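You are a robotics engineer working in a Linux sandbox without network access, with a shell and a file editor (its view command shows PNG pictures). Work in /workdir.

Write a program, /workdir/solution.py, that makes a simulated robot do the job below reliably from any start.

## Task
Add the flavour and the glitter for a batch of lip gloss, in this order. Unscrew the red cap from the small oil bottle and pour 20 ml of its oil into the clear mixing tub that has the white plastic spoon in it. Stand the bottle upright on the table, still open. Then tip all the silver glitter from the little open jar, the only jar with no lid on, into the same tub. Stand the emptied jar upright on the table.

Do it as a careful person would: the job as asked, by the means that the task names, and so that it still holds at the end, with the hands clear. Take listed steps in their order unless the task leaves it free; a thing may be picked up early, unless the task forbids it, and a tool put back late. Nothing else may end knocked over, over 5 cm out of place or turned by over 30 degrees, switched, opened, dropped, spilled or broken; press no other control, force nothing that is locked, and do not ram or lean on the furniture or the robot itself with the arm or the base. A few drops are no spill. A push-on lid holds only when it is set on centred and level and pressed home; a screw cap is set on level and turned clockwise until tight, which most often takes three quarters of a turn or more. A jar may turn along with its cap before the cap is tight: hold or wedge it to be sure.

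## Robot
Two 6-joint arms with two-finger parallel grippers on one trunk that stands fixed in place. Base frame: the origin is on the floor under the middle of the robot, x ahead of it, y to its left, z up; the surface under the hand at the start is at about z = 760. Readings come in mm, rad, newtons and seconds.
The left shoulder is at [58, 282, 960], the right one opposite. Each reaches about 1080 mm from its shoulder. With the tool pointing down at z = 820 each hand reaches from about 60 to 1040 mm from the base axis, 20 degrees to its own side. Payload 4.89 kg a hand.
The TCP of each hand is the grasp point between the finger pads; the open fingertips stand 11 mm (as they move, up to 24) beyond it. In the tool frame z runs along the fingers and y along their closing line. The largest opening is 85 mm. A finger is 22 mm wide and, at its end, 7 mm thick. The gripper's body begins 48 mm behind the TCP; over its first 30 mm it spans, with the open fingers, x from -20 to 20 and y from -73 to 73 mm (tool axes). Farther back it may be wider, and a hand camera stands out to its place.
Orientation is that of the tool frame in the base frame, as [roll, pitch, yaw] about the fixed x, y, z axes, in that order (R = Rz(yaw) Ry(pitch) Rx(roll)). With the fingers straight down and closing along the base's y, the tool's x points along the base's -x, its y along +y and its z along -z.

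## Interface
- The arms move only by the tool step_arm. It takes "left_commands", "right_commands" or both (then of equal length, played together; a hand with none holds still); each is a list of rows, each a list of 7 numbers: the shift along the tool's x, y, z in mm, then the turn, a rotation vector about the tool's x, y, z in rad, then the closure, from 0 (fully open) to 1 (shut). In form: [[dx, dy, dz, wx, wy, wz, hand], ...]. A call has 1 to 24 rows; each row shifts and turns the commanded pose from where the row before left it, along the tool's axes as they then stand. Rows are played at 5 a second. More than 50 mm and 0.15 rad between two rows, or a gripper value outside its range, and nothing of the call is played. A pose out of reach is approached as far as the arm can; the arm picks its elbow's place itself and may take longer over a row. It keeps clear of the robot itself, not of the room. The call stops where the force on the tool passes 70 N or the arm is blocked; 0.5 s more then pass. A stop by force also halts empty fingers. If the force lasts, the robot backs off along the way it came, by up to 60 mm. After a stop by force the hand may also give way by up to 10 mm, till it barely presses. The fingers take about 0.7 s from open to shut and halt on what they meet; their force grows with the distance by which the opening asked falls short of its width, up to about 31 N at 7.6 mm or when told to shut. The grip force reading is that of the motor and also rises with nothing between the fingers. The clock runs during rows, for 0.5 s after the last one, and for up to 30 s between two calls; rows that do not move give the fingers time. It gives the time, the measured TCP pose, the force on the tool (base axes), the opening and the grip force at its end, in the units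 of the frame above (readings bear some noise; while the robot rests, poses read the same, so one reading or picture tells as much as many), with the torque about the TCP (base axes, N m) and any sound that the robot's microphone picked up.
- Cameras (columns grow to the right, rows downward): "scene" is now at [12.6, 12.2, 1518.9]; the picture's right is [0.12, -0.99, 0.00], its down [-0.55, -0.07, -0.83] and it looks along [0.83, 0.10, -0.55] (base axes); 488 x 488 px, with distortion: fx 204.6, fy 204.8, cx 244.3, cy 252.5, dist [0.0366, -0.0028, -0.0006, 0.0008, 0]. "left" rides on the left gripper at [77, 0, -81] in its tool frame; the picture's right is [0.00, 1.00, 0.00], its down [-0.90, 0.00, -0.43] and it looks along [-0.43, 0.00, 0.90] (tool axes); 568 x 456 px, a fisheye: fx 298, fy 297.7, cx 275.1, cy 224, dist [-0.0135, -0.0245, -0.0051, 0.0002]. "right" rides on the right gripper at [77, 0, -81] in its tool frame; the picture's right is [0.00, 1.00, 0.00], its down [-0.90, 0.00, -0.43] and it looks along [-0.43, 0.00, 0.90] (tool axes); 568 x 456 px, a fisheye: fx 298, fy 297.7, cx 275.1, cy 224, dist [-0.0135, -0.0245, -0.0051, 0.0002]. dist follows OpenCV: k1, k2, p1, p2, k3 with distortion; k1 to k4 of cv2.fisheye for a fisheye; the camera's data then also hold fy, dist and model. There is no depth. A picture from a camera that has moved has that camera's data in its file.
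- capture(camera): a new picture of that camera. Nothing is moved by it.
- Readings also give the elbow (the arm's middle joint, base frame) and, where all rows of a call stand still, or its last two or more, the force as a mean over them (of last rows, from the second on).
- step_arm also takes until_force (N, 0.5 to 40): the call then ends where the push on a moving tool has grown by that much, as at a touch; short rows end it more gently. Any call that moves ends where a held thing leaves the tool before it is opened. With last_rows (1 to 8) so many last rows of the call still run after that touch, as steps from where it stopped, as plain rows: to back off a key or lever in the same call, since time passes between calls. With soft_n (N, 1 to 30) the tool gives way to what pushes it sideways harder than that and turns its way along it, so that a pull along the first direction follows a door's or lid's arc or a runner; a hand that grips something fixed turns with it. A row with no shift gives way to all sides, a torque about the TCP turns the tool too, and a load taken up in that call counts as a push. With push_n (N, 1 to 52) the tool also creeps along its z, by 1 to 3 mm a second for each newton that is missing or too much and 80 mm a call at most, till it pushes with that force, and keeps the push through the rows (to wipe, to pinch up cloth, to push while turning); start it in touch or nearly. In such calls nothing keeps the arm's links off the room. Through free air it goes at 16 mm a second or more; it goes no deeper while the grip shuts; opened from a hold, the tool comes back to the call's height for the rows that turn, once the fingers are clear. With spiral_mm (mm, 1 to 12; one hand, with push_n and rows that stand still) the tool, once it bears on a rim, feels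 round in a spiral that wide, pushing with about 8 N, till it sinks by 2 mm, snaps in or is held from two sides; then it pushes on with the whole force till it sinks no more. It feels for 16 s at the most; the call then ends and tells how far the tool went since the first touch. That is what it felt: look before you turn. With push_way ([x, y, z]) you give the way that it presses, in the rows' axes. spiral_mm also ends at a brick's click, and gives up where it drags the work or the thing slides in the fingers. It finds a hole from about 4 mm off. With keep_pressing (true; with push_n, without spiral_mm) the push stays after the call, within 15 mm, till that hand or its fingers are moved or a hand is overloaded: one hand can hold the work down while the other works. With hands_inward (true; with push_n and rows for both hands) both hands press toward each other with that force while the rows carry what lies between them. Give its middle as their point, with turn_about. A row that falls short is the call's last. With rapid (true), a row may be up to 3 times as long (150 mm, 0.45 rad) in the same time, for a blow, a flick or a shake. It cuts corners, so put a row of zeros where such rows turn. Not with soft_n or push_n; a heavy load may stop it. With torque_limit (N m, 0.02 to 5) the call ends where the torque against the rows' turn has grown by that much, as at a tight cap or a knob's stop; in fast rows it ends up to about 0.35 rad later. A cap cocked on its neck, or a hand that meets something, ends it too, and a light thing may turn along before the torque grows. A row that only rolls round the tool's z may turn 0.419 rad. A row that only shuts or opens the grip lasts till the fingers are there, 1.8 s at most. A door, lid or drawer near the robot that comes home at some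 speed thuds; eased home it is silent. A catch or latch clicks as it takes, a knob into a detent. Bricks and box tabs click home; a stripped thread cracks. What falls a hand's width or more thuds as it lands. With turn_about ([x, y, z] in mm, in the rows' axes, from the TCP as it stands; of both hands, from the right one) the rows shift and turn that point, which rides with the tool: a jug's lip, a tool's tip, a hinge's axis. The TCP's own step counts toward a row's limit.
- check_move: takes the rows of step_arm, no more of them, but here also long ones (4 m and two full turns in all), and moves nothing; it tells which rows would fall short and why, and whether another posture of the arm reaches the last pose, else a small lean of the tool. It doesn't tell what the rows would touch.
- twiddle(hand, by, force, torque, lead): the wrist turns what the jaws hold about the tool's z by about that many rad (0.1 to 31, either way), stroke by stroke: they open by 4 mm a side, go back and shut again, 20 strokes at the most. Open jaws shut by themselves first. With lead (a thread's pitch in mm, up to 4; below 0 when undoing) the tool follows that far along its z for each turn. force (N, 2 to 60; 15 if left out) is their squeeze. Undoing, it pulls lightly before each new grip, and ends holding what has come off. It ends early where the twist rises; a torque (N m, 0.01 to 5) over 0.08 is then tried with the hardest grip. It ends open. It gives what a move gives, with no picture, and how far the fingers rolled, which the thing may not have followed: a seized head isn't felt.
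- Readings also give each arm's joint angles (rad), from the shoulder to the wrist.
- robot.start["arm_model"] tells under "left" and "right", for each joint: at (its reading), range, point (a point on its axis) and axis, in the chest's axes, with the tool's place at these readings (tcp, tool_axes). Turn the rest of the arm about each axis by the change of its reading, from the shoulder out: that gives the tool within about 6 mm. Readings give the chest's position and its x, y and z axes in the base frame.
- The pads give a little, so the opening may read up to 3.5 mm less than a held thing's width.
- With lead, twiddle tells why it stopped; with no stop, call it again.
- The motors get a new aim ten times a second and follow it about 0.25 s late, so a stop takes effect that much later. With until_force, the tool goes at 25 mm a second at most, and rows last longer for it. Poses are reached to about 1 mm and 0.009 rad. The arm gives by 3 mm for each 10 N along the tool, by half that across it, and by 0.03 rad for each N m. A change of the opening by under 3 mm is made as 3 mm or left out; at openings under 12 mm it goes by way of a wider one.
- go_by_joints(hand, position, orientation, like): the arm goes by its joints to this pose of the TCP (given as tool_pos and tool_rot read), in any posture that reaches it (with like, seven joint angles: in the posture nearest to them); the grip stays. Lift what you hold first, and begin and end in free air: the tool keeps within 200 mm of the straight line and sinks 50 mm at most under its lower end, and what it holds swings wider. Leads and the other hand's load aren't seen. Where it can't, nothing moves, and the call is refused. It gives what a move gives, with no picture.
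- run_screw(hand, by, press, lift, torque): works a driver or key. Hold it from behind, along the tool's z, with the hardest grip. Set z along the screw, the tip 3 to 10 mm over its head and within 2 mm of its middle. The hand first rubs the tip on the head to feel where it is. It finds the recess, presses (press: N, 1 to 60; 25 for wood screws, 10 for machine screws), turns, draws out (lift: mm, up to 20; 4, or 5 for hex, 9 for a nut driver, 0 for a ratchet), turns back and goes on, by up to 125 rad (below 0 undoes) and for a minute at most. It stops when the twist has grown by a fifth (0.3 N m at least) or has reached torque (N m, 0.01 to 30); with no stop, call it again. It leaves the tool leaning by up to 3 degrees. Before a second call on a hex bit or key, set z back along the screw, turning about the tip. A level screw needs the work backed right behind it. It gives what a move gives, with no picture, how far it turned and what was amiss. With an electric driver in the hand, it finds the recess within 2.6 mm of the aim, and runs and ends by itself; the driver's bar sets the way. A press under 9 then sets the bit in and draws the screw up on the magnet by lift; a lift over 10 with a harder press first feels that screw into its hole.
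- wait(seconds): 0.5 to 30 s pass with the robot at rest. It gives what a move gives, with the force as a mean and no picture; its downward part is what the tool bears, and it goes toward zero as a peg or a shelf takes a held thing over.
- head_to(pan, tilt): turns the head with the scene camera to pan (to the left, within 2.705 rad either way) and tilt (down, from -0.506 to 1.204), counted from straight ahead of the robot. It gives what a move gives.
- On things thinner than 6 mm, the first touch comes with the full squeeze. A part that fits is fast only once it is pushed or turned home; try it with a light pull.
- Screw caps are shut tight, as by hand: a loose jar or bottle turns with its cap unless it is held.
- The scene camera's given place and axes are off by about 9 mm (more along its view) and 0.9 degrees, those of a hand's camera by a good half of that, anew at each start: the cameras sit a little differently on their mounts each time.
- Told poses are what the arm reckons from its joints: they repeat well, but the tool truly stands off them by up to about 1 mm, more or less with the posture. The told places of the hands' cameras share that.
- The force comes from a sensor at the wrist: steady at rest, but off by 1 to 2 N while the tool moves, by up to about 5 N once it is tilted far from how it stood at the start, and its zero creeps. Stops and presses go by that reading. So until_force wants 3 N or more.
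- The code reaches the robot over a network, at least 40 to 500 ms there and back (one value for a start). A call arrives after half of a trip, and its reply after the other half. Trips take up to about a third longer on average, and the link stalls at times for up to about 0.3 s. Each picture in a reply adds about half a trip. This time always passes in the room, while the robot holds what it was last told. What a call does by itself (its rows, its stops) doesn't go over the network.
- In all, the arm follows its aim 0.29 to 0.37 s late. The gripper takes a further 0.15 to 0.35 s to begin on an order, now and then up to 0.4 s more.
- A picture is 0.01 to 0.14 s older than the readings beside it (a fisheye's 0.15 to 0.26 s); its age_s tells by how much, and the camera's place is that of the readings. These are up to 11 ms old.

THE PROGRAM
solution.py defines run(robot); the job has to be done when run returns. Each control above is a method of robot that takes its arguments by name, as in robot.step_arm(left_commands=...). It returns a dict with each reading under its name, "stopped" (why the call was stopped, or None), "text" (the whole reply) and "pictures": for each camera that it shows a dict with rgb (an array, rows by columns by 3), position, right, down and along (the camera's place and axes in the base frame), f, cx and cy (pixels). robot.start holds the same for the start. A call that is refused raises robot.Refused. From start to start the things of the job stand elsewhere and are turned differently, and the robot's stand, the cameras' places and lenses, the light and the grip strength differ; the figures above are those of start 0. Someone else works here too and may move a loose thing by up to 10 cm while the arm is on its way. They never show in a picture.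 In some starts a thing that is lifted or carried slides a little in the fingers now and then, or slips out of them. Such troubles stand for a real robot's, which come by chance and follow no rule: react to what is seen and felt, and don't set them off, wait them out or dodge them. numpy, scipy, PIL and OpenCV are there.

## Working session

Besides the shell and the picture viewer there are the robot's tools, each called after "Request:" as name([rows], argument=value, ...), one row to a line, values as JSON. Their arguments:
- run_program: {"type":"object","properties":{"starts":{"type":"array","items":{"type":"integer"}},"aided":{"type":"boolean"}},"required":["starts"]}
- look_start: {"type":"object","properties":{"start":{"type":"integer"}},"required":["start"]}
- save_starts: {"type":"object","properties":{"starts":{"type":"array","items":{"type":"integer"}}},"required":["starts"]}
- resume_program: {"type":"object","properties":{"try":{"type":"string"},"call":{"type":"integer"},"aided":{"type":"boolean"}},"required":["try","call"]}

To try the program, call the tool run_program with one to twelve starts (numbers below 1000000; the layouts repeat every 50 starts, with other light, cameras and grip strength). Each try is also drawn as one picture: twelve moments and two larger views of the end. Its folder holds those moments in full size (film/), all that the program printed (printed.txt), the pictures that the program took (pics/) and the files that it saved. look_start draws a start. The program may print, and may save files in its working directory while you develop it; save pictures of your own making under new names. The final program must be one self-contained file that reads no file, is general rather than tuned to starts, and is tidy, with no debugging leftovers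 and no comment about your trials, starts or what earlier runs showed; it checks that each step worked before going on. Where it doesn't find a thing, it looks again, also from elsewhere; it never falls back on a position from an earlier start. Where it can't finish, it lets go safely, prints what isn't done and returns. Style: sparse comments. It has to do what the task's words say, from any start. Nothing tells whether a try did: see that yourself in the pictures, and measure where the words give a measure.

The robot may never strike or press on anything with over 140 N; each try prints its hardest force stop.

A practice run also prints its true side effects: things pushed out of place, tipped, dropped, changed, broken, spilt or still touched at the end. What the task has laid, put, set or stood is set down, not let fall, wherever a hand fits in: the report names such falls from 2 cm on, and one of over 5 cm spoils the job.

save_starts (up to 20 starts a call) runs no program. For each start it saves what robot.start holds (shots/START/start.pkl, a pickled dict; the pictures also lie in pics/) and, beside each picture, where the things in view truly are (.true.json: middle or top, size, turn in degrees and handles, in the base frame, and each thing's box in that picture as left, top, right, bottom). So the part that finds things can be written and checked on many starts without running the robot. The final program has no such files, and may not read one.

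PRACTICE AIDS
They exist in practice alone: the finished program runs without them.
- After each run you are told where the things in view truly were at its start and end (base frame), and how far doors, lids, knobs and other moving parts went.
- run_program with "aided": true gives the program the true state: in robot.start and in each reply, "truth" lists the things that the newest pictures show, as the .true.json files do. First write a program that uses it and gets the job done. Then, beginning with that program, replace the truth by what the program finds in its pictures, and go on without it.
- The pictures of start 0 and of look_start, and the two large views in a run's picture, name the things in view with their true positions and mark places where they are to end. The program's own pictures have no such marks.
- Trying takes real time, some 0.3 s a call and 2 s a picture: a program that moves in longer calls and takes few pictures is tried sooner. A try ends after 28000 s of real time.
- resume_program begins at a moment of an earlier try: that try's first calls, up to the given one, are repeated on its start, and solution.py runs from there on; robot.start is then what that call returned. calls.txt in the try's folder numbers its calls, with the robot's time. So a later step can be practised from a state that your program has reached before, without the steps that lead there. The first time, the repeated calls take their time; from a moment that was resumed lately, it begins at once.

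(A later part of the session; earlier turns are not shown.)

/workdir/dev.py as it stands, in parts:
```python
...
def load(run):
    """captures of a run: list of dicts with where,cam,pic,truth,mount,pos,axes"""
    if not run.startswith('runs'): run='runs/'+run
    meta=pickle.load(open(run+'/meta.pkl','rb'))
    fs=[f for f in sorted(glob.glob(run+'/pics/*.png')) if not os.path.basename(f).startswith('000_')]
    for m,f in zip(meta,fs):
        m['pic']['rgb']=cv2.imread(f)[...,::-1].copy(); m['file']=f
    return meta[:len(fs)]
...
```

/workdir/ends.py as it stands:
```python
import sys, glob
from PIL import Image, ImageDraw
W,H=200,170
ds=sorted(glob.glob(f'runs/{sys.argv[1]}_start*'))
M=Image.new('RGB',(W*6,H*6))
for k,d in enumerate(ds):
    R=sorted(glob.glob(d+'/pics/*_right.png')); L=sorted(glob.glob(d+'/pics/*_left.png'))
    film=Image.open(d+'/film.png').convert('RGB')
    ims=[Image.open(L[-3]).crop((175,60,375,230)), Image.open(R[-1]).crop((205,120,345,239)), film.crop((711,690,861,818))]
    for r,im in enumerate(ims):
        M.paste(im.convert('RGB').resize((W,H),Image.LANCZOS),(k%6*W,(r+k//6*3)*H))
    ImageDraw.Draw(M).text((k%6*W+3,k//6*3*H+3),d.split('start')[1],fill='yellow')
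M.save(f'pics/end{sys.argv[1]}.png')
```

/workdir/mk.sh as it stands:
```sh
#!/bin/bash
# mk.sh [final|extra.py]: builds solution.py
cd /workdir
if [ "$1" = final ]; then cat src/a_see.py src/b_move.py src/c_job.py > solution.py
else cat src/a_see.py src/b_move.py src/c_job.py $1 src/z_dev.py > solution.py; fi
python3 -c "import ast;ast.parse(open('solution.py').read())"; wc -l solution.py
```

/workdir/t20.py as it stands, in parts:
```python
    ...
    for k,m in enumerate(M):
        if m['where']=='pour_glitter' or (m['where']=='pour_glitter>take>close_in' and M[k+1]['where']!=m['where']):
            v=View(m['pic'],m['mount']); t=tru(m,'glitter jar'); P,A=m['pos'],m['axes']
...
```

```bash
cd /workdir; awk '/pour_glitter/{f=1} f' runs/048_start12111/log.txt | sed 's/pour_glitter>//' | cut -c1-200 | head -50; ls runs/048_start12111/pics | grep right.png | tail -14
```

```text
222.9 r come_over_tub>take>grasp>close_in>travel n12 [653.9, -16.8, 845.8] w85.2 F[-2.1, -0.6, -1.5] 
  PIC 38 right come_over_tub>take>grasp>close_in {}
     = find_jar (array([738.391,  88.185, 760.   ]), 0.9024064410477877)
224.8 r come_over_tub>take>grasp>close_in>move n4 [707.4, 48.9, 804.6] w85.2 F[-2.8, -0.7, -1.0] 
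  PIC 39 right come_over_tub>take>grasp>close_in {}
     = find_jar (array([738.527,  88.609, 760.   ]), 0.8890873249620199)
226.7 r come_over_tub>take>grasp>close_in>move n3 [735.1, 84.7, 781.6] w85.2 F[-1.7, -0.7, -1.4] 
  PIC 40 right come_over_tub>take>grasp>close_in {}
     = find_jar (array([737.563,  87.635, 760.   ]), 0.9866642951965332)
229.7 r come_over_tub>take>grasp>grip n1 [735.1, 84.6, 781.6] w40.4 F[-2.0, -0.8, -1.2] 
231.3 r come_over_tub>take>move n4 [735.7, 84.4, 811.7] w40.4 F[-2.6, -0.7, -2.2] 
  PIC 41 right come_over_tub>take>check_hold {}
     = fit_held (array([737.967,  87.317, 814.806]), array([-0.001,  0.   ,  1.   ]))
234.2 l come_over_tub>watch_tub>look_at>travel n8 [807.5, 191.6, 954.4] w84.8 F[0.7, -0.9, -0.5] 
  PIC 42 left come_over_tub>watch_tub>look_at {}
     = find_tub [910.  -6. 830.]
236.8 r come_over_tub>travel n14 [757.1, 72.7, 930.4] w0.0 F[-1.8, -0.5, -1.7] stopped in row 7 (right hand): the held thing left the tool; the commanded pose is now the measured one
238.6 r come_over_tub>take>grasp>grip n1 [757.2, 72.5, 930.4] w85.2 F[-2.5, -0.4, -1.6] 
240.6 r come_over_tub>take>grasp>close_in>travel n5 [657.1, -14.4, 846.2] w85.2 F[-2.0, -0.6, -1.8] 
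  PIC 43 right come_over_tub>take>grasp>close_in {}
     = find_jar None
     = find_jar None
242.1 r come_over_tub>take>grasp>close_in>move n1 [657.4, -13.9, 844.9] w85.2 F[-1.9, -0.9, -1.4] 
244.3 r come_over_tub>take>grasp>close_in>search>look_at>travel n6 [584.0, -29.1, 990.3] w85.2 F[-1.0, 0.5, -1.5] 
  PIC 44 right come_over_tub>take>grasp>close_in>search>look_at {}
     = find_jar (array([680.973, 105.917, 760.   ]), 0.7173072779551148)
247.4 r come_over_tub>take>grasp>close_in>travel n7 [553.6, 82.9, 844.9] w85.2 F[-1.0, -0.7, -1.4] 
  PIC 45 right come_over_tub>take>grasp>close_in {}
     = find_jar (array([695.445, 113.895, 760.   ]), 0.6735548079013824)
249.6 r come_over_tub>take>grasp>close_in>move n5 [646.7, 104.5, 804.3] w85.2 F[-1.2, -1.2, -1.8] 
  PIC 46 right come_over_tub>take>grasp>close_in {}
     = find_jar None
     = find_jar (array([677.214, 110.216, 760.   ]), 0.5419780518859625)
251.8 r come_over_tub>take>grasp>close_in>move n4 [567.5, 91.5, 845.7] w85.2 F[-1.4, -0.7, -1.4] 
253.4 r come_over_tub>take>grasp>close_in>move n1 [549.7, 85.8, 845.5] w85.2 F[-1.2, -0.9, -1.0] 
  PIC 47 right come_over_tub>take>grasp>close_in {}
     = find_jar (array([674.296, 109.342, 760.   ]), 0.7916592406108975)
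255.5 r come_over_tub>take>grasp>close_in>move n4 [625.5, 100.3, 804.5] w85.2 F[-1.4, -0.6, -1.4] 
  PIC 48 right come_over_tub>take>grasp>close_in {}
     = find_jar None
     = find_jar (array([693.172, 113.261, 760.   ]), 0.5315339742228389)
257.6 r come_over_tub>take>grasp>close_in>move n4 [546.4, 85.9, 845.6] w85.2 F[-1.2, -0.7, -1.5] 
259.2 r come_over_tub>take>grasp>close_in>move n1 [566.0, 90.0, 845.4] w85.2 F[-1.1, -1.0, -1.1] 
  PIC 49 right come_over_tub>take>grasp>close_in {}
     = find_jar (array([675.947, 109.663, 760.   ]), 0.8576872944831848)
261.1 r come_over_tub>take>grasp>close_in>move n3 [627.0, 101.0, 805.4] w85.2 F[-1.5, -0.5, -1.1] 
  PIC 50 right come_over_tub>take>grasp>close_in {}
     = find_jar None
     = find_jar (array([692.946, 113.158, 760.   ]), 0.6077573271468282)
263.2 r come_over_tub>take>grasp>close_in>move n4 [548.4, 87.3, 845.3] w85.2 F[-0.9, -0.5, -1.2] 
174_right.png
176_right.png
178_right.png
181_right.png
191_right.png
195_right.png
202_right.png
205_right.png
213_right.png
215_right.png
223_right.png
225_right.png
234_right.png
236_right.png
```

```bash
cd /workdir; for f in $(grep -l "left the tool" runs/0[1-4]*/log.txt); do d=$(dirname $f); grep "left the tool" $f | sed 's/stopped in row/row/; s/(right hand).*//; s/(left hand).*//; s/F\[[^]]*\]//' | cut -c1-170 | sed "s|^|${d#runs/} |"; done | grep -v "_drop\|turn_\|^04[3-7]\|^03[1-6]"; ls -d runs/0[1-4]*/log.txt | grep -v "^runs/04[3-7]\|^runs/03[1-6]" | wc -l
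```

```text
015_start14 217.4 IN[-139  -21   63]t0 r pour_glitter>come_over_tub>travel n12 [588.9, 44.0, 929.1] w0.0  row 5 
015_start21 300.4 IN[-127   -2   73]t0 r pour_glitter>come_over_tub>travel n13 [619.7, 101.1, 922.1] w0.4  row 4 
022_start1122 202.1 r pour_glitter>come_over_tub>travel n10 [683.2, -74.2, 930.2] w0.0  row 5 
022_start314 227.5 r pour_glitter>come_over_tub>travel n12 [570.6, 47.9, 928.4] w6.4  row 5 
022_start617 150.2 l pour_oil>come_over_tub>travel n14 [912.6, 378.7, 929.5] w0.0  row 4 
022_start718 197.1 r pour_glitter>come_over_tub>travel n11 [638.9, 33.9, 927.8] w0.0  row 5 
022_start718 208.7 r pour_glitter>come_over_tub>travel n11 [639.6, 38.9, 922.4] w0.0  row 4 
022_start920 131.8 l pour_oil>come_over_tub>travel n13 [910.9, 363.0, 929.9] w5.9  row 5 
023_start251 45.4 l uncap>hold_for_opening>stand>hover>travel n11 [741.2, 14.2, 930.5] w0.0  row 4 
024_start1262 114.7 l pour_oil>weigh>travel n6 [642.3, 236.0, 929.6] w0.0  row 4 
024_start1374 119.5 l pour_oil>weigh>travel n6 [655.0, 228.8, 930.0] w0.0  row 4 
024_start1879 116.0 l pour_oil>weigh>travel n6 [624.4, 319.5, 930.2] w0.0  row 6 
027_start5123 249.9 r pour_glitter>come_over_tub>travel n23 [620.5, -238.4, 925.0] w16.7  row 5 
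027_start5427 290.1 r pour_glitter>hover>travel n20 [622.1, 28.0, 829.6] w29.9  row 20 
030_start920 243.0 IN[ 66 -74  47]t82 r pour_glitter>_call2 n22 [908.2, -16.2, 909.4] w40.5  row 14 
037_start32 163.1 l pour_oil>come_over_tub>travel n21 [860.4, 170.7, 936.2] w8.8  row 13 
037_start38 161.2 l pour_oil>come_over_tub>travel n21 [912.1, 436.7, 931.0] w0.0  row 6 
037_start6204 290.8 r stand_jar>put_down>stand>touch_down>move n22 [695.4, -59.9, 812.1] w0.0  row 1 
037_start6204 293.0 r stand_jar>put_down>take>recover_jar>sight_fallen_jar>move n3 [694.8, -60.1, 900.5] w0.0  row 3 
037_start6204 325.7 r stand_jar>put_down>stand>hover>travel n11 [657.5, -84.7, 904.9] w0.0  row 9 
037_start6833 311.2 r stand_jar>put_down>stand>move n2 [651.1, -287.3, 830.5] w0.0  row 1 
037_start6833 412.1 r stand_jar>put_down>stand>hover>travel n11 [656.6, -261.7, 930.1] w0.0  row 6 
048_start12111 236.8 r pour_glitter>come_over_tub>travel n14 [757.1, 72.7, 930.4] w0.0  row 7 
176
```

```bash
cd /workdir; ./mk.sh final; cp solution.py bak/final_049.py; awk 'length>120' solution.py; python3 -m pyflakes solution.py 2>&1 | head
```

```text
1339 solution.py
python3.13: No module named pyflakes
```

Request:
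run_program(starts=[12415,12516,12619,12720,12822,12923,13024,13125,13226,13327,13428,13529])

```text
start 12415: the program ran to its end; ended at 274 s after 172 calls; force stops 0; side effects: none; picture: runs/049_start12415/film.png
truly, at the start (base frame, mm): cherry oil bottle middle [902.0, 286.0, 806.0], turned 16.0 degrees; mixing tub middle [960.0, 0.0, 799.0], turned -76.0 degrees; work table top [975.0, -50.0, 760.0], turned -90.0 degrees; glitter jar middle [783.0, -265.0, 776.0], turned -69.0 degrees
truly, at the end (base frame, mm): cherry oil bottle middle [652.0, 278.0, 806.0], turned -2.0 degrees; mixing tub middle [960.0, 0.0, 799.0], turned -76.0 degrees; work table top [975.0, -50.0, 760.0], turned -90.0 degrees; glitter jar middle [697.0, -191.0, 776.0], turned -61.0 degrees; lid middle [700.0, -350.0, 764.0], turned -90.0 degrees; kitchen scale tare button middle [874.0, 355.0, 779.0], slid to -0.0 (shut 0.0, open 2.0); pigment pouch middle [911.0, -431.0, 763.0], turned -86.0 degrees
truly, parts that move: kitchen scale tare button slides from 0 (shut) to 2 (open) mm: -0 at the start, -0 to -0 on the way, -0 at the end; blue pouch zip turns from 0 (shut) to 70 (open) degrees: -0 at the start, -0 to -0 on the way, -0 at the end; red pouch zip turns from 0 (shut) to 70 (open) degrees: -0 at the start, -0 to -0 on the way, -0 at the end; purple pouch zip turns from 0 (shut) to 70 (open) degrees: -0 at the start, -0 to -0 on the way, -0 at the end; oil pump slides from 0 (shut) to 13 (open) mm: -0 at the start, -0 to -0 on the way, -0 at the end
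Oil poured: 19 g by the scale, about 21 ml.
Done.

start 12516: the program ran to its end; ended at 265 s after 172 calls; force stops 0; side effects: none; picture: runs/049_start12516/film.png
truly, at the start (base frame, mm): cherry oil bottle middle [707.0, 275.0, 806.0], turned 93.0 degrees; mixing tub middle [960.0, -50.0, 799.0], turned -76.0 degrees; work table top [975.0, -100.0, 760.0], turned -90.0 degrees; glitter jar middle [750.0, -30.0, 776.0], turned 100.0 degrees; lid middle [707.0, 275.0, 849.0], turned 93.0 degrees
truly, at the end (base frame, mm): cherry oil bottle middle [646.0, 271.0, 806.0], turned 91.0 degrees; mixing tub middle [960.0, -50.0, 799.0], turned -76.0 degrees; work table top [975.0, -100.0, 760.0], turned -90.0 degrees; glitter jar middle [693.0, -70.0, 776.0], turned 99.0 degrees; lid middle [700.0, -400.0, 764.0], turned -90.0 degrees; kitchen scale tare button middle [874.0, 305.0, 779.0], slid to -0.0 (shut 0.0, open 2.0); lid middle [880.0, 600.0, 791.0], turned -87.0 degrees
truly, parts that move: kitchen scale tare button slides from 0 (shut) to 2 (open) mm: -0 at the start, -0 to -0 on the way, -0 at the end; blue pouch zip turns from 0 (shut) to 70 (open) degrees: -0 at the start, -0 to -0 on the way, -0 at the end; red pouch zip turns from 0 (shut) to 70 (open) degrees: -0 at the start, -0 to -0 on the way, -0 at the end; oil pump slides from 0 (shut) to 13 (open) mm: -0 at the start, -0 to -0 on the way, -0 at the end; purple pouch zip turns from 0 (shut) to 70 (open) degrees: -0 at the start, -0 to -0 on the way, -0 at the end
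Oil poured: 20 g by the scale, about 22 ml.
Done.

start 12619: the program ran to its end; ended at 276 s after 172 calls; force stops 0; side effects: none; picture: runs/049_start12619/film.png
truly, at the start (base frame, mm): cherry oil bottle middle [597.0, -127.0, 806.0], turned -99.0 degrees; mixing tub middle [910.0, -50.0, 799.0], turned -76.0 degrees; work table top [925.0, -100.0, 760.0], turned -90.0 degrees; glitter jar middle [719.0, -250.0, 776.0], turned -174.0 degrees; lid middle [597.0, -127.0, 849.0], turned -99.0 degrees; lid middle [650.0, -400.0, 764.0], turned -90.0 degrees
truly, at the end (base frame, mm): cherry oil bottle middle [654.0, 278.0, 806.0], turned -68.0 degrees; mixing tub middle [910.0, -50.0, 799.0], turned -76.0 degrees; work table top [925.0, -100.0, 760.0], turned -90.0 degrees; glitter jar middle [665.0, -147.0, 776.0], turned -165.0 degrees; lid middle [650.0, -400.0, 764.0], turned -90.0 degrees; kitchen scale tare button middle [824.0, 305.0, 779.0], slid to -0.0 (shut 0.0, open 2.0); lid middle [830.0, 600.0, 791.0], turned -87.0 degrees; pigment pouch middle [861.0, -481.0, 763.0], turned -86.0 degrees; glitter jar middle [830.0, 600.0, 776.0], turned -87.0 degrees; pigment pouch middle [858.0, -588.0, 763.0], turned -93.0 degrees; lid middle [940.0, 560.0, 849.0], turned -81.0 degrees; red pouch zip middle [903.0, -478.0, 763.0], turned to -0.0 degrees (shut 0.0, open 70.0)
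truly, parts that move: kitchen scale tare button slides from 0 (shut) to 2 (open) mm: -0 at the start, -0 to -0 on the way, -0 at the end; blue pouch zip turns from 0 (shut) to 70 (open) degrees: -0 at the start, -0 to -0 on the way, -0 at the end; red pouch zip turns from 0 (shut) to 70 (open) degrees: -0 at the start, -0 to -0 on the way, -0 at the end; purple pouch zip turns from 0 (shut) to 70 (open) degrees: -0 at the start, -0 to -0 on the way, -0 at the end; oil pump slides from 0 (shut) to 13 (open) mm: -0 at the start, -0 to -0 on the way, -0 at the end
Oil poured: 19 g by the scale, about 21 ml.
Done.

start 12720: the program ran to its end; ended at 292 s after 172 calls; force stops 0; side effects: none; picture: runs/049_start12720/film.png
truly, at the start (base frame, mm): cherry oil bottle middle [728.0, 376.0, 806.0], turned 12.0 degrees; mixing tub middle [910.0, 0.0, 799.0], turned -76.0 degrees; work table top [925.0, -50.0, 760.0], turned -90.0 degrees; glitter jar middle [733.0, -51.0, 776.0], turned -165.0 degrees; lid middle [728.0, 376.0, 849.0], turned 12.0 degrees; kitchen scale tare button middle [824.0, 355.0, 779.0], slid to -0.0 (shut 0.0, open 2.0); kitchen scale middle [910.0, 410.0, 769.0], turned -90.0 degrees; lid middle [830.0, 650.0, 791.0], turned -87.0 degrees
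truly, at the end (base frame, mm): cherry oil bottle middle [650.0, 278.0, 806.0], turned -5.0 degrees; mixing tub middle [910.0, 0.0, 799.0], turned -76.0 degrees; work table top [925.0, -50.0, 760.0], turned -90.0 degrees; glitter jar middle [646.0, -82.0, 776.0], turned -163.0 degrees; lid middle [650.0, -350.0, 764.0], turned -90.0 degrees; kitchen scale tare button middle [824.0, 355.0, 779.0], slid to -0.0 (shut 0.0, open 2.0); pigment pouch middle [861.0, -431.0, 763.0], turned -86.0 degrees; pigment pouch middle [858.0, -538.0, 763.0], turned -93.0 degrees; red pouch zip middle [903.0, -428.0, 763.0], turned to -0.0 degrees (shut 0.0, open 70.0); kitchen scale middle [910.0, 410.0, 769.0], turned -90.0 degrees
truly, parts that move: kitchen scale tare button slides from 0 (shut) to 2 (open) mm: -0 at the start, -0 to -0 on the way, -0 at the end; blue pouch zip turns from 0 (shut) to 70 (open) degrees: -0 at the start, -0 to -0 on the way, -0 at the end; red pouch zip turns from 0 (shut) to 70 (open) degrees: -0 at the start, -0 to -0 on the way, -0 at the end; purple pouch zip turns from 0 (shut) to 70 (open) degrees: -0 at the start, -0 to -0 on the way, -0 at the end; alcohol spray trigger turns from 0 (shut) to 20 (open) degrees: -0 at the start, -0 to -0 on the way, -0 at the end; oil pump slides from 0 (shut) to 13 (open) mm: -0 at the start, -0 to -0 on the way, -0 at the end
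Oil poured: 19 g by the scale, about 21 ml.
Done.

start 12822: the program ran to its end; ended at 300 s after 187 calls; force stops 0; side effects: none; picture: runs/049_start12822/film.png
truly, at the start (base frame, mm): cherry oil bottle middle [603.0, -56.0, 806.0], turned -12.0 degrees; mixing tub middle [860.0, -50.0, 799.0], turned -76.0 degrees; work table top [875.0, -100.0, 760.0], turned -90.0 degrees; glitter jar middle [669.0, -74.0, 776.0], turned -166.0 degrees; lid middle [603.0, -56.0, 849.0], turned -12.0 degrees; kitchen scale tare button middle [774.0, 305.0, 779.0], slid to -0.0 (shut 0.0, open 2.0)
truly, at the end (base frame, mm): cherry oil bottle middle [652.0, 278.0, 806.0], turned 8.0 degrees; mixing tub middle [860.0, -50.0, 799.0], turned -76.0 degrees; work table top [875.0, -100.0, 760.0], turned -90.0 degrees; glitter jar middle [591.0, -125.0, 776.0], turned -167.0 degrees; lid middle [600.0, -400.0, 764.0], turned -90.0 degrees; kitchen scale tare button middle [774.0, 305.0, 779.0], slid to -0.0 (shut 0.0, open 2.0); lid middle [780.0, 600.0, 791.0], turned -87.0 degrees; pigment pouch middle [811.0, -481.0, 763.0], turned -86.0 degrees; lid middle [890.0, 560.0, 849.0], turned -81.0 degrees; pigment pouch middle [808.0, -588.0, 763.0], turned -93.0 degrees; red pouch zip middle [852.0, -478.0, 763.0], turned to -0.0 degrees (shut 0.0, open 70.0); kitchen scale middle [860.0, 360.0, 769.0], turned -90.0 degrees; vanilla oil bottle middle [890.0, 560.0, 806.0], turned -81.0 degrees; purple pouch zip middle [849.0, -590.0, 763.0], turned to -0.0 degrees (shut 0.0, open 70.0)
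truly, parts that move: kitchen scale tare button slides from 0 (shut) to 2 (open) mm: -0 at the start, -0 to -0 on the way, -0 at the end; blue pouch zip turns from 0 (shut) to 70 (open) degrees: -0 at the start, -0 to -0 on the way, -0 at the end; red pouch zip turns from 0 (shut) to 70 (open) degrees: -0 at the start, -0 to -0 on the way, -0 at the end; purple pouch zip turns from 0 (shut) to 70 (open) degrees: -0 at the start, -0 to -0 on the way, -0 at the end; oil pump slides from 0 (shut) to 13 (open) mm: -0 at the start, -0 to -0 on the way, -0 at the end
Oil poured: 20 g by the scale, about 22 ml.
Done.

start 12923: the program ran to its end; ended at 267 s after 172 calls; force stops 0; side effects: none; picture: runs/049_start12923/film.png
truly, at the start (base frame, mm): cherry oil bottle middle [626.0, 363.0, 806.0], turned 179.0 degrees; mixing tub middle [960.0, 0.0, 799.0], turned -76.0 degrees; work table top [975.0, -50.0, 760.0], turned -90.0 degrees; glitter jar middle [626.0, -236.0, 776.0], turned 9.0 degrees; lid middle [626.0, 363.0, 849.0], turned 179.0 degrees
truly, at the end (base frame, mm): cherry oil bottle middle [655.0, 277.0, 806.0], turned 162.0 degrees; mixing tub middle [960.0, 0.0, 799.0], turned -76.0 degrees; work table top [975.0, -50.0, 760.0], turned -90.0 degrees; glitter jar middle [706.0, -184.0, 776.0], turned 11.0 degrees; lid middle [700.0, -350.0, 764.0], turned -90.0 degrees; kitchen scale tare button middle [874.0, 355.0, 779.0], slid to -0.0 (shut 0.0, open 2.0); pigment pouch middle [911.0, -431.0, 763.0], turned -86.0 degrees
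truly, parts that move: kitchen scale tare button slides from 0 (shut) to 2 (open) mm: -0 at the start, -0 to -0 on the way, -0 at the end; blue pouch zip turns from 0 (shut) to 70 (open) degrees: -0 at the start, -0 to -0 on the way, -0 at the end; red pouch zip turns from 0 (shut) to 70 (open) degrees: -0 at the start, -0 to -0 on the way, -0 at the end; purple pouch zip turns from 0 (shut) to 70 (open) degrees: -0 at the start, -0 to -0 on the way, -0 at the end; oil pump slides from 0 (shut) to 13 (open) mm: -0 at the start, -0 to -0 on the way, -0 at the end
Oil poured: 19 g by the scale, about 21 ml.
Done.

start 13024: the program ran to its end; ended at 308 s after 209 calls; force stops 0; side effects: none; picture: runs/049_start13024/film.png
truly, at the start (base frame, mm): cherry oil bottle middle [672.0, -82.0, 806.0], turned -178.0 degrees; mixing tub middle [910.0, 0.0, 799.0], turned -76.0 degrees; work table top [925.0, -50.0, 760.0], turned -90.0 degrees; glitter jar middle [590.0, 13.0, 776.0], turned -94.0 degrees; lid middle [672.0, -82.0, 849.0], turned -178.0 degrees; lid middle [650.0, -350.0, 764.0], turned -90.0 degrees
truly, at the end (base frame, mm): cherry oil bottle middle [653.0, 278.0, 806.0], turned 174.0 degrees; mixing tub middle [910.0, 0.0, 799.0], turned -76.0 degrees; work table top [925.0, -50.0, 760.0], turned -90.0 degrees; glitter jar middle [671.0, 34.0, 776.0], turned -96.0 degrees; lid middle [650.0, -350.0, 764.0], turned -90.0 degrees; kitchen scale tare button middle [824.0, 355.0, 779.0], slid to -0.0 (shut 0.0, open 2.0); pigment pouch middle [861.0, -431.0, 763.0], turned -86.0 degrees; lid middle [623.0, -129.0, 767.0], turned -160.0 degrees; pigment pouch middle [858.0, -538.0, 763.0], turned -93.0 degrees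; red pouch zip middle [902.0, -428.0, 763.0], turned to -0.0 degrees (shut 0.0, open 70.0); kitchen scale middle [910.0, 410.0, 769.0], turned -90.0 degrees
truly, parts that move: kitchen scale tare button slides from 0 (shut) to 2 (open) mm: -0 at the start, -0 to -0 on the way, -0 at the end; blue pouch zip turns from 0 (shut) to 70 (open) degrees: -0 at the start, -0 to -0 on the way, -0 at the end; red pouch zip turns from 0 (shut) to 70 (open) degrees: -0 at the start, -0 to -0 on the way, -0 at the end; purple pouch zip turns from 0 (shut) to 70 (open) degrees: -0 at the start, -0 to -0 on the way, -0 at the end; alcohol spray trigger turns from 0 (shut) to 20 (open) degrees: -0 at the start, -0 to -0 on the way, -0 at the end; oil pump slides from 0 (shut) to 13 (open) mm: -0 at the start, -0 to -0 on the way, -0 at the end
Oil poured: 19 g by the scale, about 21 ml.
Done.

start 13125: the program ran to its end; ended at 266 s after 172 calls; force stops 0; side effects: none; picture: runs/049_start13125/film.png
truly, at the start (base frame, mm): cherry oil bottle middle [673.0, -27.0, 806.0], turned -46.0 degrees; mixing tub middle [960.0, 0.0, 799.0], turned -76.0 degrees; work table top [975.0, -50.0, 760.0], turned -90.0 degrees; glitter jar middle [802.0, -257.0, 776.0], turned 114.0 degrees; lid middle [673.0, -27.0, 849.0], turned -46.0 degrees; lid middle [700.0, -350.0, 764.0], turned -90.0 degrees
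truly, at the end (base frame, mm): cherry oil bottle middle [650.0, 278.0, 806.0], turned -32.0 degrees; mixing tub middle [960.0, 0.0, 799.0], turned -76.0 degrees; work table top [975.0, -50.0, 760.0], turned -90.0 degrees; glitter jar middle [713.0, -177.0, 776.0], turned 121.0 degrees; lid middle [700.0, -350.0, 764.0], turned -90.0 degrees; kitchen scale tare button middle [874.0, 355.0, 779.0], slid to -0.0 (shut 0.0, open 2.0); pigment pouch middle [911.0, -431.0, 763.0], turned -86.0 degrees
truly, parts that move: kitchen scale tare button slides from 0 (shut) to 2 (open) mm: -0 at the start, -0 to -0 on the way, -0 at the end; blue pouch zip turns from 0 (shut) to 70 (open) degrees: -0 at the start, -0 to -0 on the way, -0 at the end; red pouch zip turns from 0 (shut) to 70 (open) degrees: -0 at the start, -0 to -0 on the way, -0 at the end; purple pouch zip turns from 0 (shut) to 70 (open) degrees: -0 at the start, -0 to -0 on the way, -0 at the end; oil pump slides from 0 (shut) to 13 (open) mm: -0 at the start, -0 to -0 on the way, -0 at the end
Oil poured: 19 g by the scale, about 21 ml.
Done.

start 13226: the program ran to its end; ended at 259 s after 172 calls; force stops 0; side effects: none; picture: runs/049_start13226/film.png
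truly, at the start (base frame, mm): cherry oil bottle middle [727.0, 300.0, 806.0], turned 88.0 degrees; mixing tub middle [910.0, 0.0, 799.0], turned -76.0 degrees; work table top [925.0, -50.0, 760.0], turned -90.0 degrees; glitter jar middle [708.0, -44.0, 776.0], turned 132.0 degrees; lid middle [727.0, 300.0, 849.0], turned 88.0 degrees
truly, at the end (base frame, mm): cherry oil bottle middle [651.0, 277.0, 806.0], turned 90.0 degrees; mixing tub middle [910.0, 0.0, 799.0], turned -76.0 degrees; work table top [925.0, -50.0, 760.0], turned -90.0 degrees; glitter jar middle [634.0, -63.0, 776.0], turned 137.0 degrees; lid middle [650.0, -350.0, 764.0], turned -90.0 degrees; kitchen scale tare button middle [824.0, 355.0, 779.0], slid to -0.0 (shut 0.0, open 2.0); pigment pouch middle [861.0, -431.0, 763.0], turned -86.0 degrees; pigment pouch middle [858.0, -538.0, 763.0], turned -93.0 degrees; glitter jar middle [830.0, 650.0, 776.0], turned -87.0 degrees; red pouch zip middle [902.0, -428.0, 763.0], turned to -0.0 degrees (shut 0.0, open 70.0); kitchen scale middle [910.0, 410.0, 769.0], turned -90.0 degrees
truly, parts that move: kitchen scale tare button slides from 0 (shut) to 2 (open) mm: -0 at the start, -0 to -0 on the way, -0 at the end; blue pouch zip turns from 0 (shut) to 70 (open) degrees: -0 at the start, -0 to -0 on the way, -0 at the end; red pouch zip turns from 0 (shut) to 70 (open) degrees: -0 at the start, -0 to -0 on the way, -0 at the end; purple pouch zip turns from 0 (shut) to 70 (open) degrees: -0 at the start, -0 to -0 on the way, -0 at the end; alcohol spray trigger turns from 0 (shut) to 20 (open) degrees: -0 at the start, -0 to -0 on the way, -0 at the end; oil pump slides from 0 (shut) to 13 (open) mm: -0 at the start, -0 to -0 on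 the way, -0 at the end
Oil poured: 19 g by the scale, about 21 ml.
Done.

start 13327: the program ran to its end; ended at 274 s after 172 calls; force stops 0; side effects: none; picture: runs/049_start13327/film.png
truly, at the start (base frame, mm): cherry oil bottle middle [694.0, 336.0, 806.0], turned 10.0 degrees; mixing tub middle [960.0, -50.0, 799.0], turned -76.0 degrees; work table top [975.0, -100.0, 760.0], turned -90.0 degrees; glitter jar middle [673.0, 14.0, 776.0], turned -23.0 degrees; lid middle [694.0, 336.0, 849.0], turned 10.0 degrees
truly, at the end (base frame, mm): cherry oil bottle middle [651.0, 279.0, 806.0], turned 1.0 degrees; mixing tub middle [960.0, -50.0, 799.0], turned -76.0 degrees; work table top [975.0, -100.0, 760.0], turned -90.0 degrees; glitter jar middle [752.0, 16.0, 776.0], turned -27.0 degrees; lid middle [700.0, -400.0, 764.0], turned -90.0 degrees; lid middle [632.0, -130.0, 767.0], turned 18.0 degrees; kitchen scale tare button middle [874.0, 305.0, 779.0], slid to -0.0 (shut 0.0, open 2.0); lid middle [880.0, 600.0, 791.0], turned -87.0 degrees
truly, parts that move: kitchen scale tare button slides from 0 (shut) to 2 (open) mm: -0 at the start, -0 to -0 on the way, -0 at the end; blue pouch zip turns from 0 (shut) to 70 (open) degrees: -0 at the start, -0 to -0 on the way, -0 at the end; red pouch zip turns from 0 (shut) to 70 (open) degrees: -0 at the start, -0 to -0 on the way, -0 at the end; oil pump slides from 0 (shut) to 13 (open) mm: -0 at the start, -0 to -0 on the way, -0 at the end; purple pouch zip turns from 0 (shut) to 70 (open) degrees: -0 at the start, -0 to -0 on the way, -0 at the end
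Oil poured: 19 g by the scale, about 21 ml.
Done.

start 13428: the program ran to its end; ended at 298 s after 172 calls; force stops 0; side effects: none; picture: runs/049_start13428/film.png
truly, at the start (base frame, mm): cherry oil bottle middle [786.0, 75.0, 806.0], turned -63.0 degrees; mixing tub middle [960.0, -50.0, 799.0], turned -76.0 degrees; work table top [975.0, -100.0, 760.0], turned -90.0 degrees; glitter jar middle [706.0, -96.0, 776.0], turned -29.0 degrees; lid middle [700.0, -400.0, 764.0], turned -90.0 degrees; lid middle [786.0, 75.0, 849.0], turned -63.0 degrees
truly, at the end (base frame, mm): cherry oil bottle middle [651.0, 278.0, 806.0], turned -58.0 degrees; mixing tub middle [960.0, -50.0, 799.0], turned -76.0 degrees; work table top [975.0, -100.0, 760.0], turned -90.0 degrees; glitter jar middle [668.0, -161.0, 776.0], turned -27.0 degrees; lid middle [700.0, -400.0, 764.0], turned -90.0 degrees; kitchen scale tare button middle [874.0, 305.0, 779.0], slid to -0.0 (shut 0.0, open 2.0); lid middle [880.0, 600.0, 791.0], turned -87.0 degrees; pigment pouch middle [911.0, -481.0, 763.0], turned -86.0 degrees
truly, parts that move: kitchen scale tare button slides from 0 (shut) to 2 (open) mm: -0 at the start, -0 to -0 on the way, -0 at the end; blue pouch zip turns from 0 (shut) to 70 (open) degrees: -0 at the start, -0 to -0 on the way, -0 at the end; red pouch zip turns from 0 (shut) to 70 (open) degrees: -0 at the start, -0 to -0 on the way, -0 at the end; oil pump slides from 0 (shut) to 13 (open) mm: -0 at the start, -0 to -0 on the way, -0 at the end; purple pouch zip turns from 0 (shut) to 70 (open) degrees: -0 at the start, -0 to -0 on the way, -0 at the end
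Oil poured: 19 g by the scale, about 21 ml.
Done.

start 13529: the program ran to its end; ended at 271 s after 171 calls; force stops 0; side effects: none; picture: runs/049_start13529/film.png
truly, at the start (base frame, mm): cherry oil bottle middle [706.0, 93.0, 806.0], turned -45.0 degrees; mixing tub middle [860.0, 50.0, 799.0], turned -76.0 degrees; work table top [875.0, 0.0, 760.0], turned -90.0 degrees; glitter jar middle [630.0, -39.0, 776.0], turned -67.0 degrees; lid middle [706.0, 93.0, 849.0], turned -45.0 degrees
truly, at the end (base frame, mm): cherry oil bottle middle [652.0, 277.0, 806.0], turned -38.0 degrees; mixing tub middle [860.0, 50.0, 799.0], turned -76.0 degrees; work table top [875.0, 0.0, 760.0], turned -90.0 degrees; glitter jar middle [551.0, -53.0, 776.0], turned -65.0 degrees; lid middle [600.0, -300.0, 764.0], turned -90.0 degrees; kitchen scale tare button middle [774.0, 405.0, 779.0], slid to -0.0 (shut 0.0, open 2.0); pigment pouch middle [808.0, -488.0, 763.0], turned -93.0 degrees; pigment pouch middle [811.0, -381.0, 763.0], turned -86.0 degrees; kitchen scale middle [860.0, 460.0, 769.0], turned -90.0 degrees; purple pouch zip middle [850.0, -490.0, 763.0], turned to -0.0 degrees (shut 0.0, open 70.0); red pouch zip middle [852.0, -378.0, 763.0], turned to -0.0 degrees (shut 0.0, open 70.0); mini spatula middle [780.0, -657.0, 763.0], turned -95.0 degrees; lid middle [553.0, 93.0, 767.0], turned -14.0 degrees
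truly, parts that move: kitchen scale tare button slides from 0 (shut) to 2 (open) mm: -0 at the start, -0 to -0 on the way, -0 at the end; blue pouch zip turns from 0 (shut) to 70 (open) degrees: -0 at the start, -0 to -0 on the way, -0 at the end; purple pouch zip turns from 0 (shut) to 70 (open) degrees: -0 at the start, -0 to -0 on the way, -0 at the end; red pouch zip turns from 0 (shut) to 70 (open) degrees: -0 at the start, -0 to -0 on the way, -0 at the end; alcohol spray trigger turns from 0 (shut) to 20 (open) degrees: -0 at the start, -0 to -0 on the way, -0 at the end; filler lever turns from 0 (shut) to 50 (open) degrees: -0 at the start, -0 to -0 on the way, -0 at the end; oil pump slides from 0 (shut) to 13 (open) mm: -0 at the start, -0 to -0 on the way, -0 at the end
Oil poured: 20 g by the scale, about 22 ml.
Done.
```

```bash
cd /workdir; python3 ends.py 049
```

```text
(no output)
```

View /workdir/pics/end049.png

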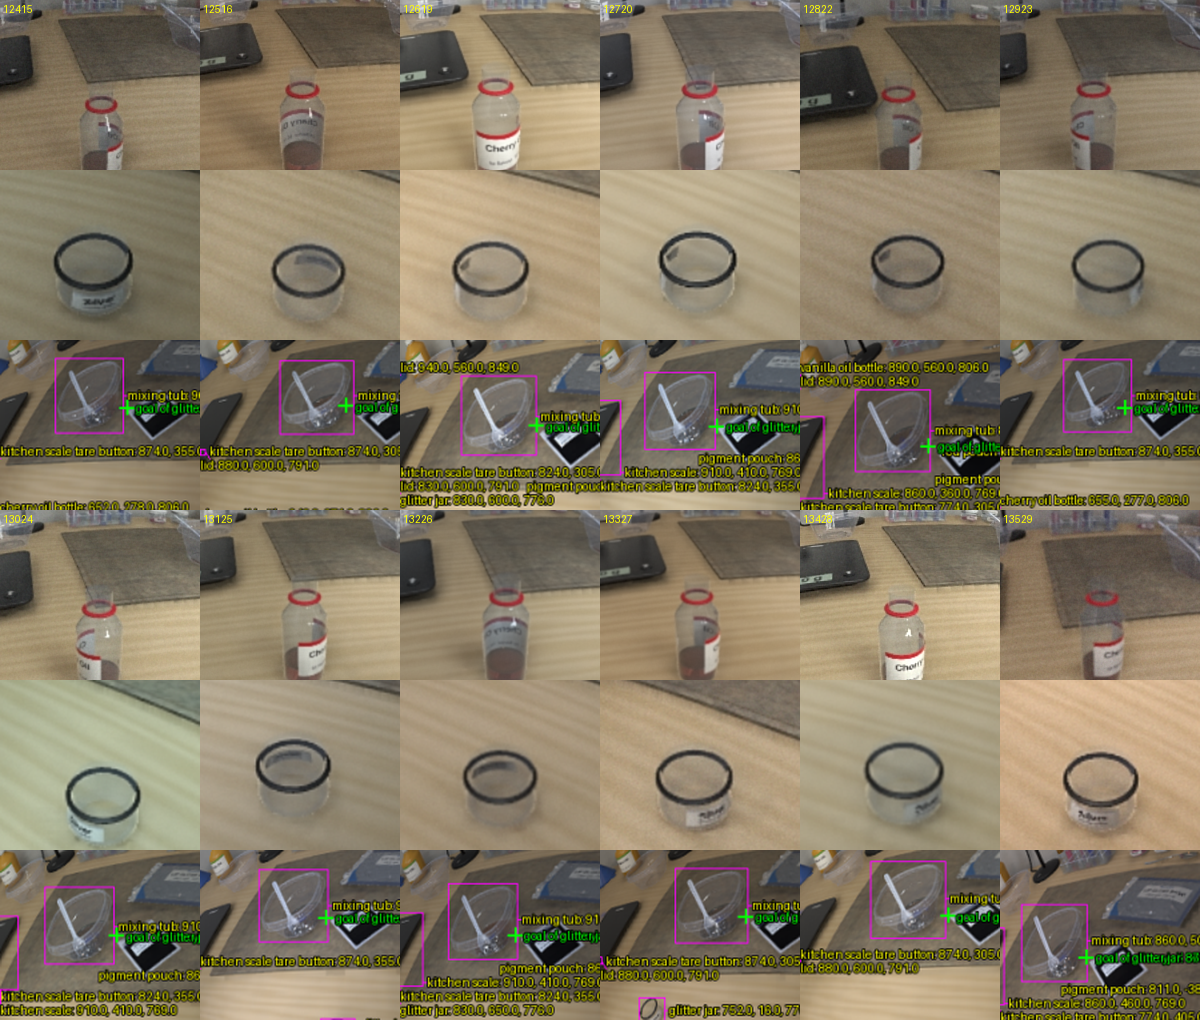

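View /workdir/runs/049_start13529/film.png

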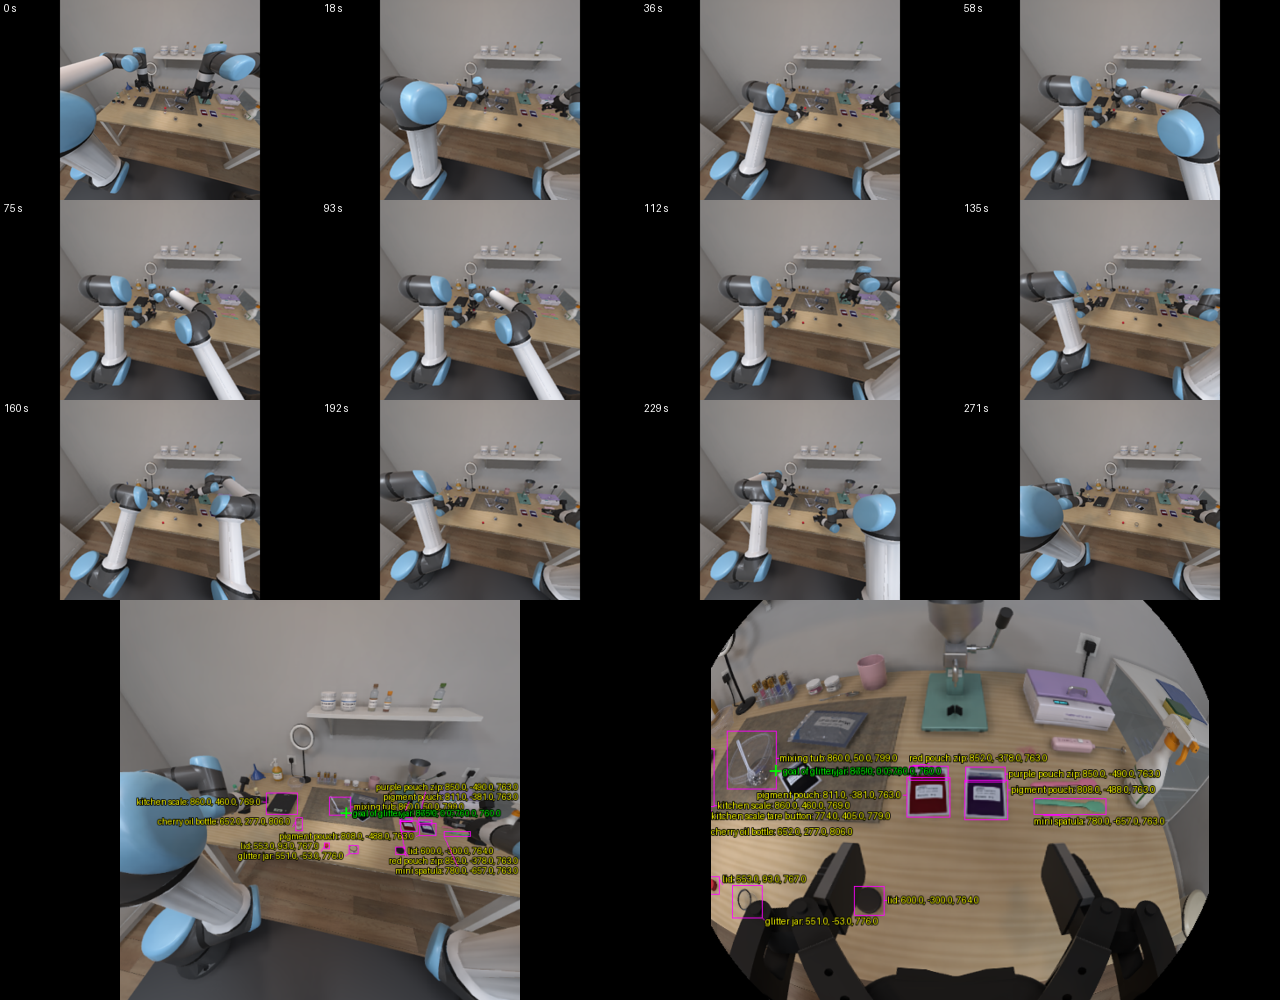

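```bash
cd /workdir; grep -o '"goal[^}]*}' -r shots/0/pics/*.true.json start0/pics/*.json 2>/dev/null | head; python3 - <<'EOF'
import json,glob
for f in glob.glob('shots/0/**/*.true.json',recursive=True)[:1]:
    d=json.load(open(f))
    for t in (d if isinstance(d,list) else d.get('things',d)):
        if any(k in json.dumps(t) for k in ('goal','work table')): print(t)
EOF
```

```text
{'name': 'work table', 'top': [925.0, 0.0, 760.0], 'size': [1760.0, 780.0], 'yaw': -90.0}
```

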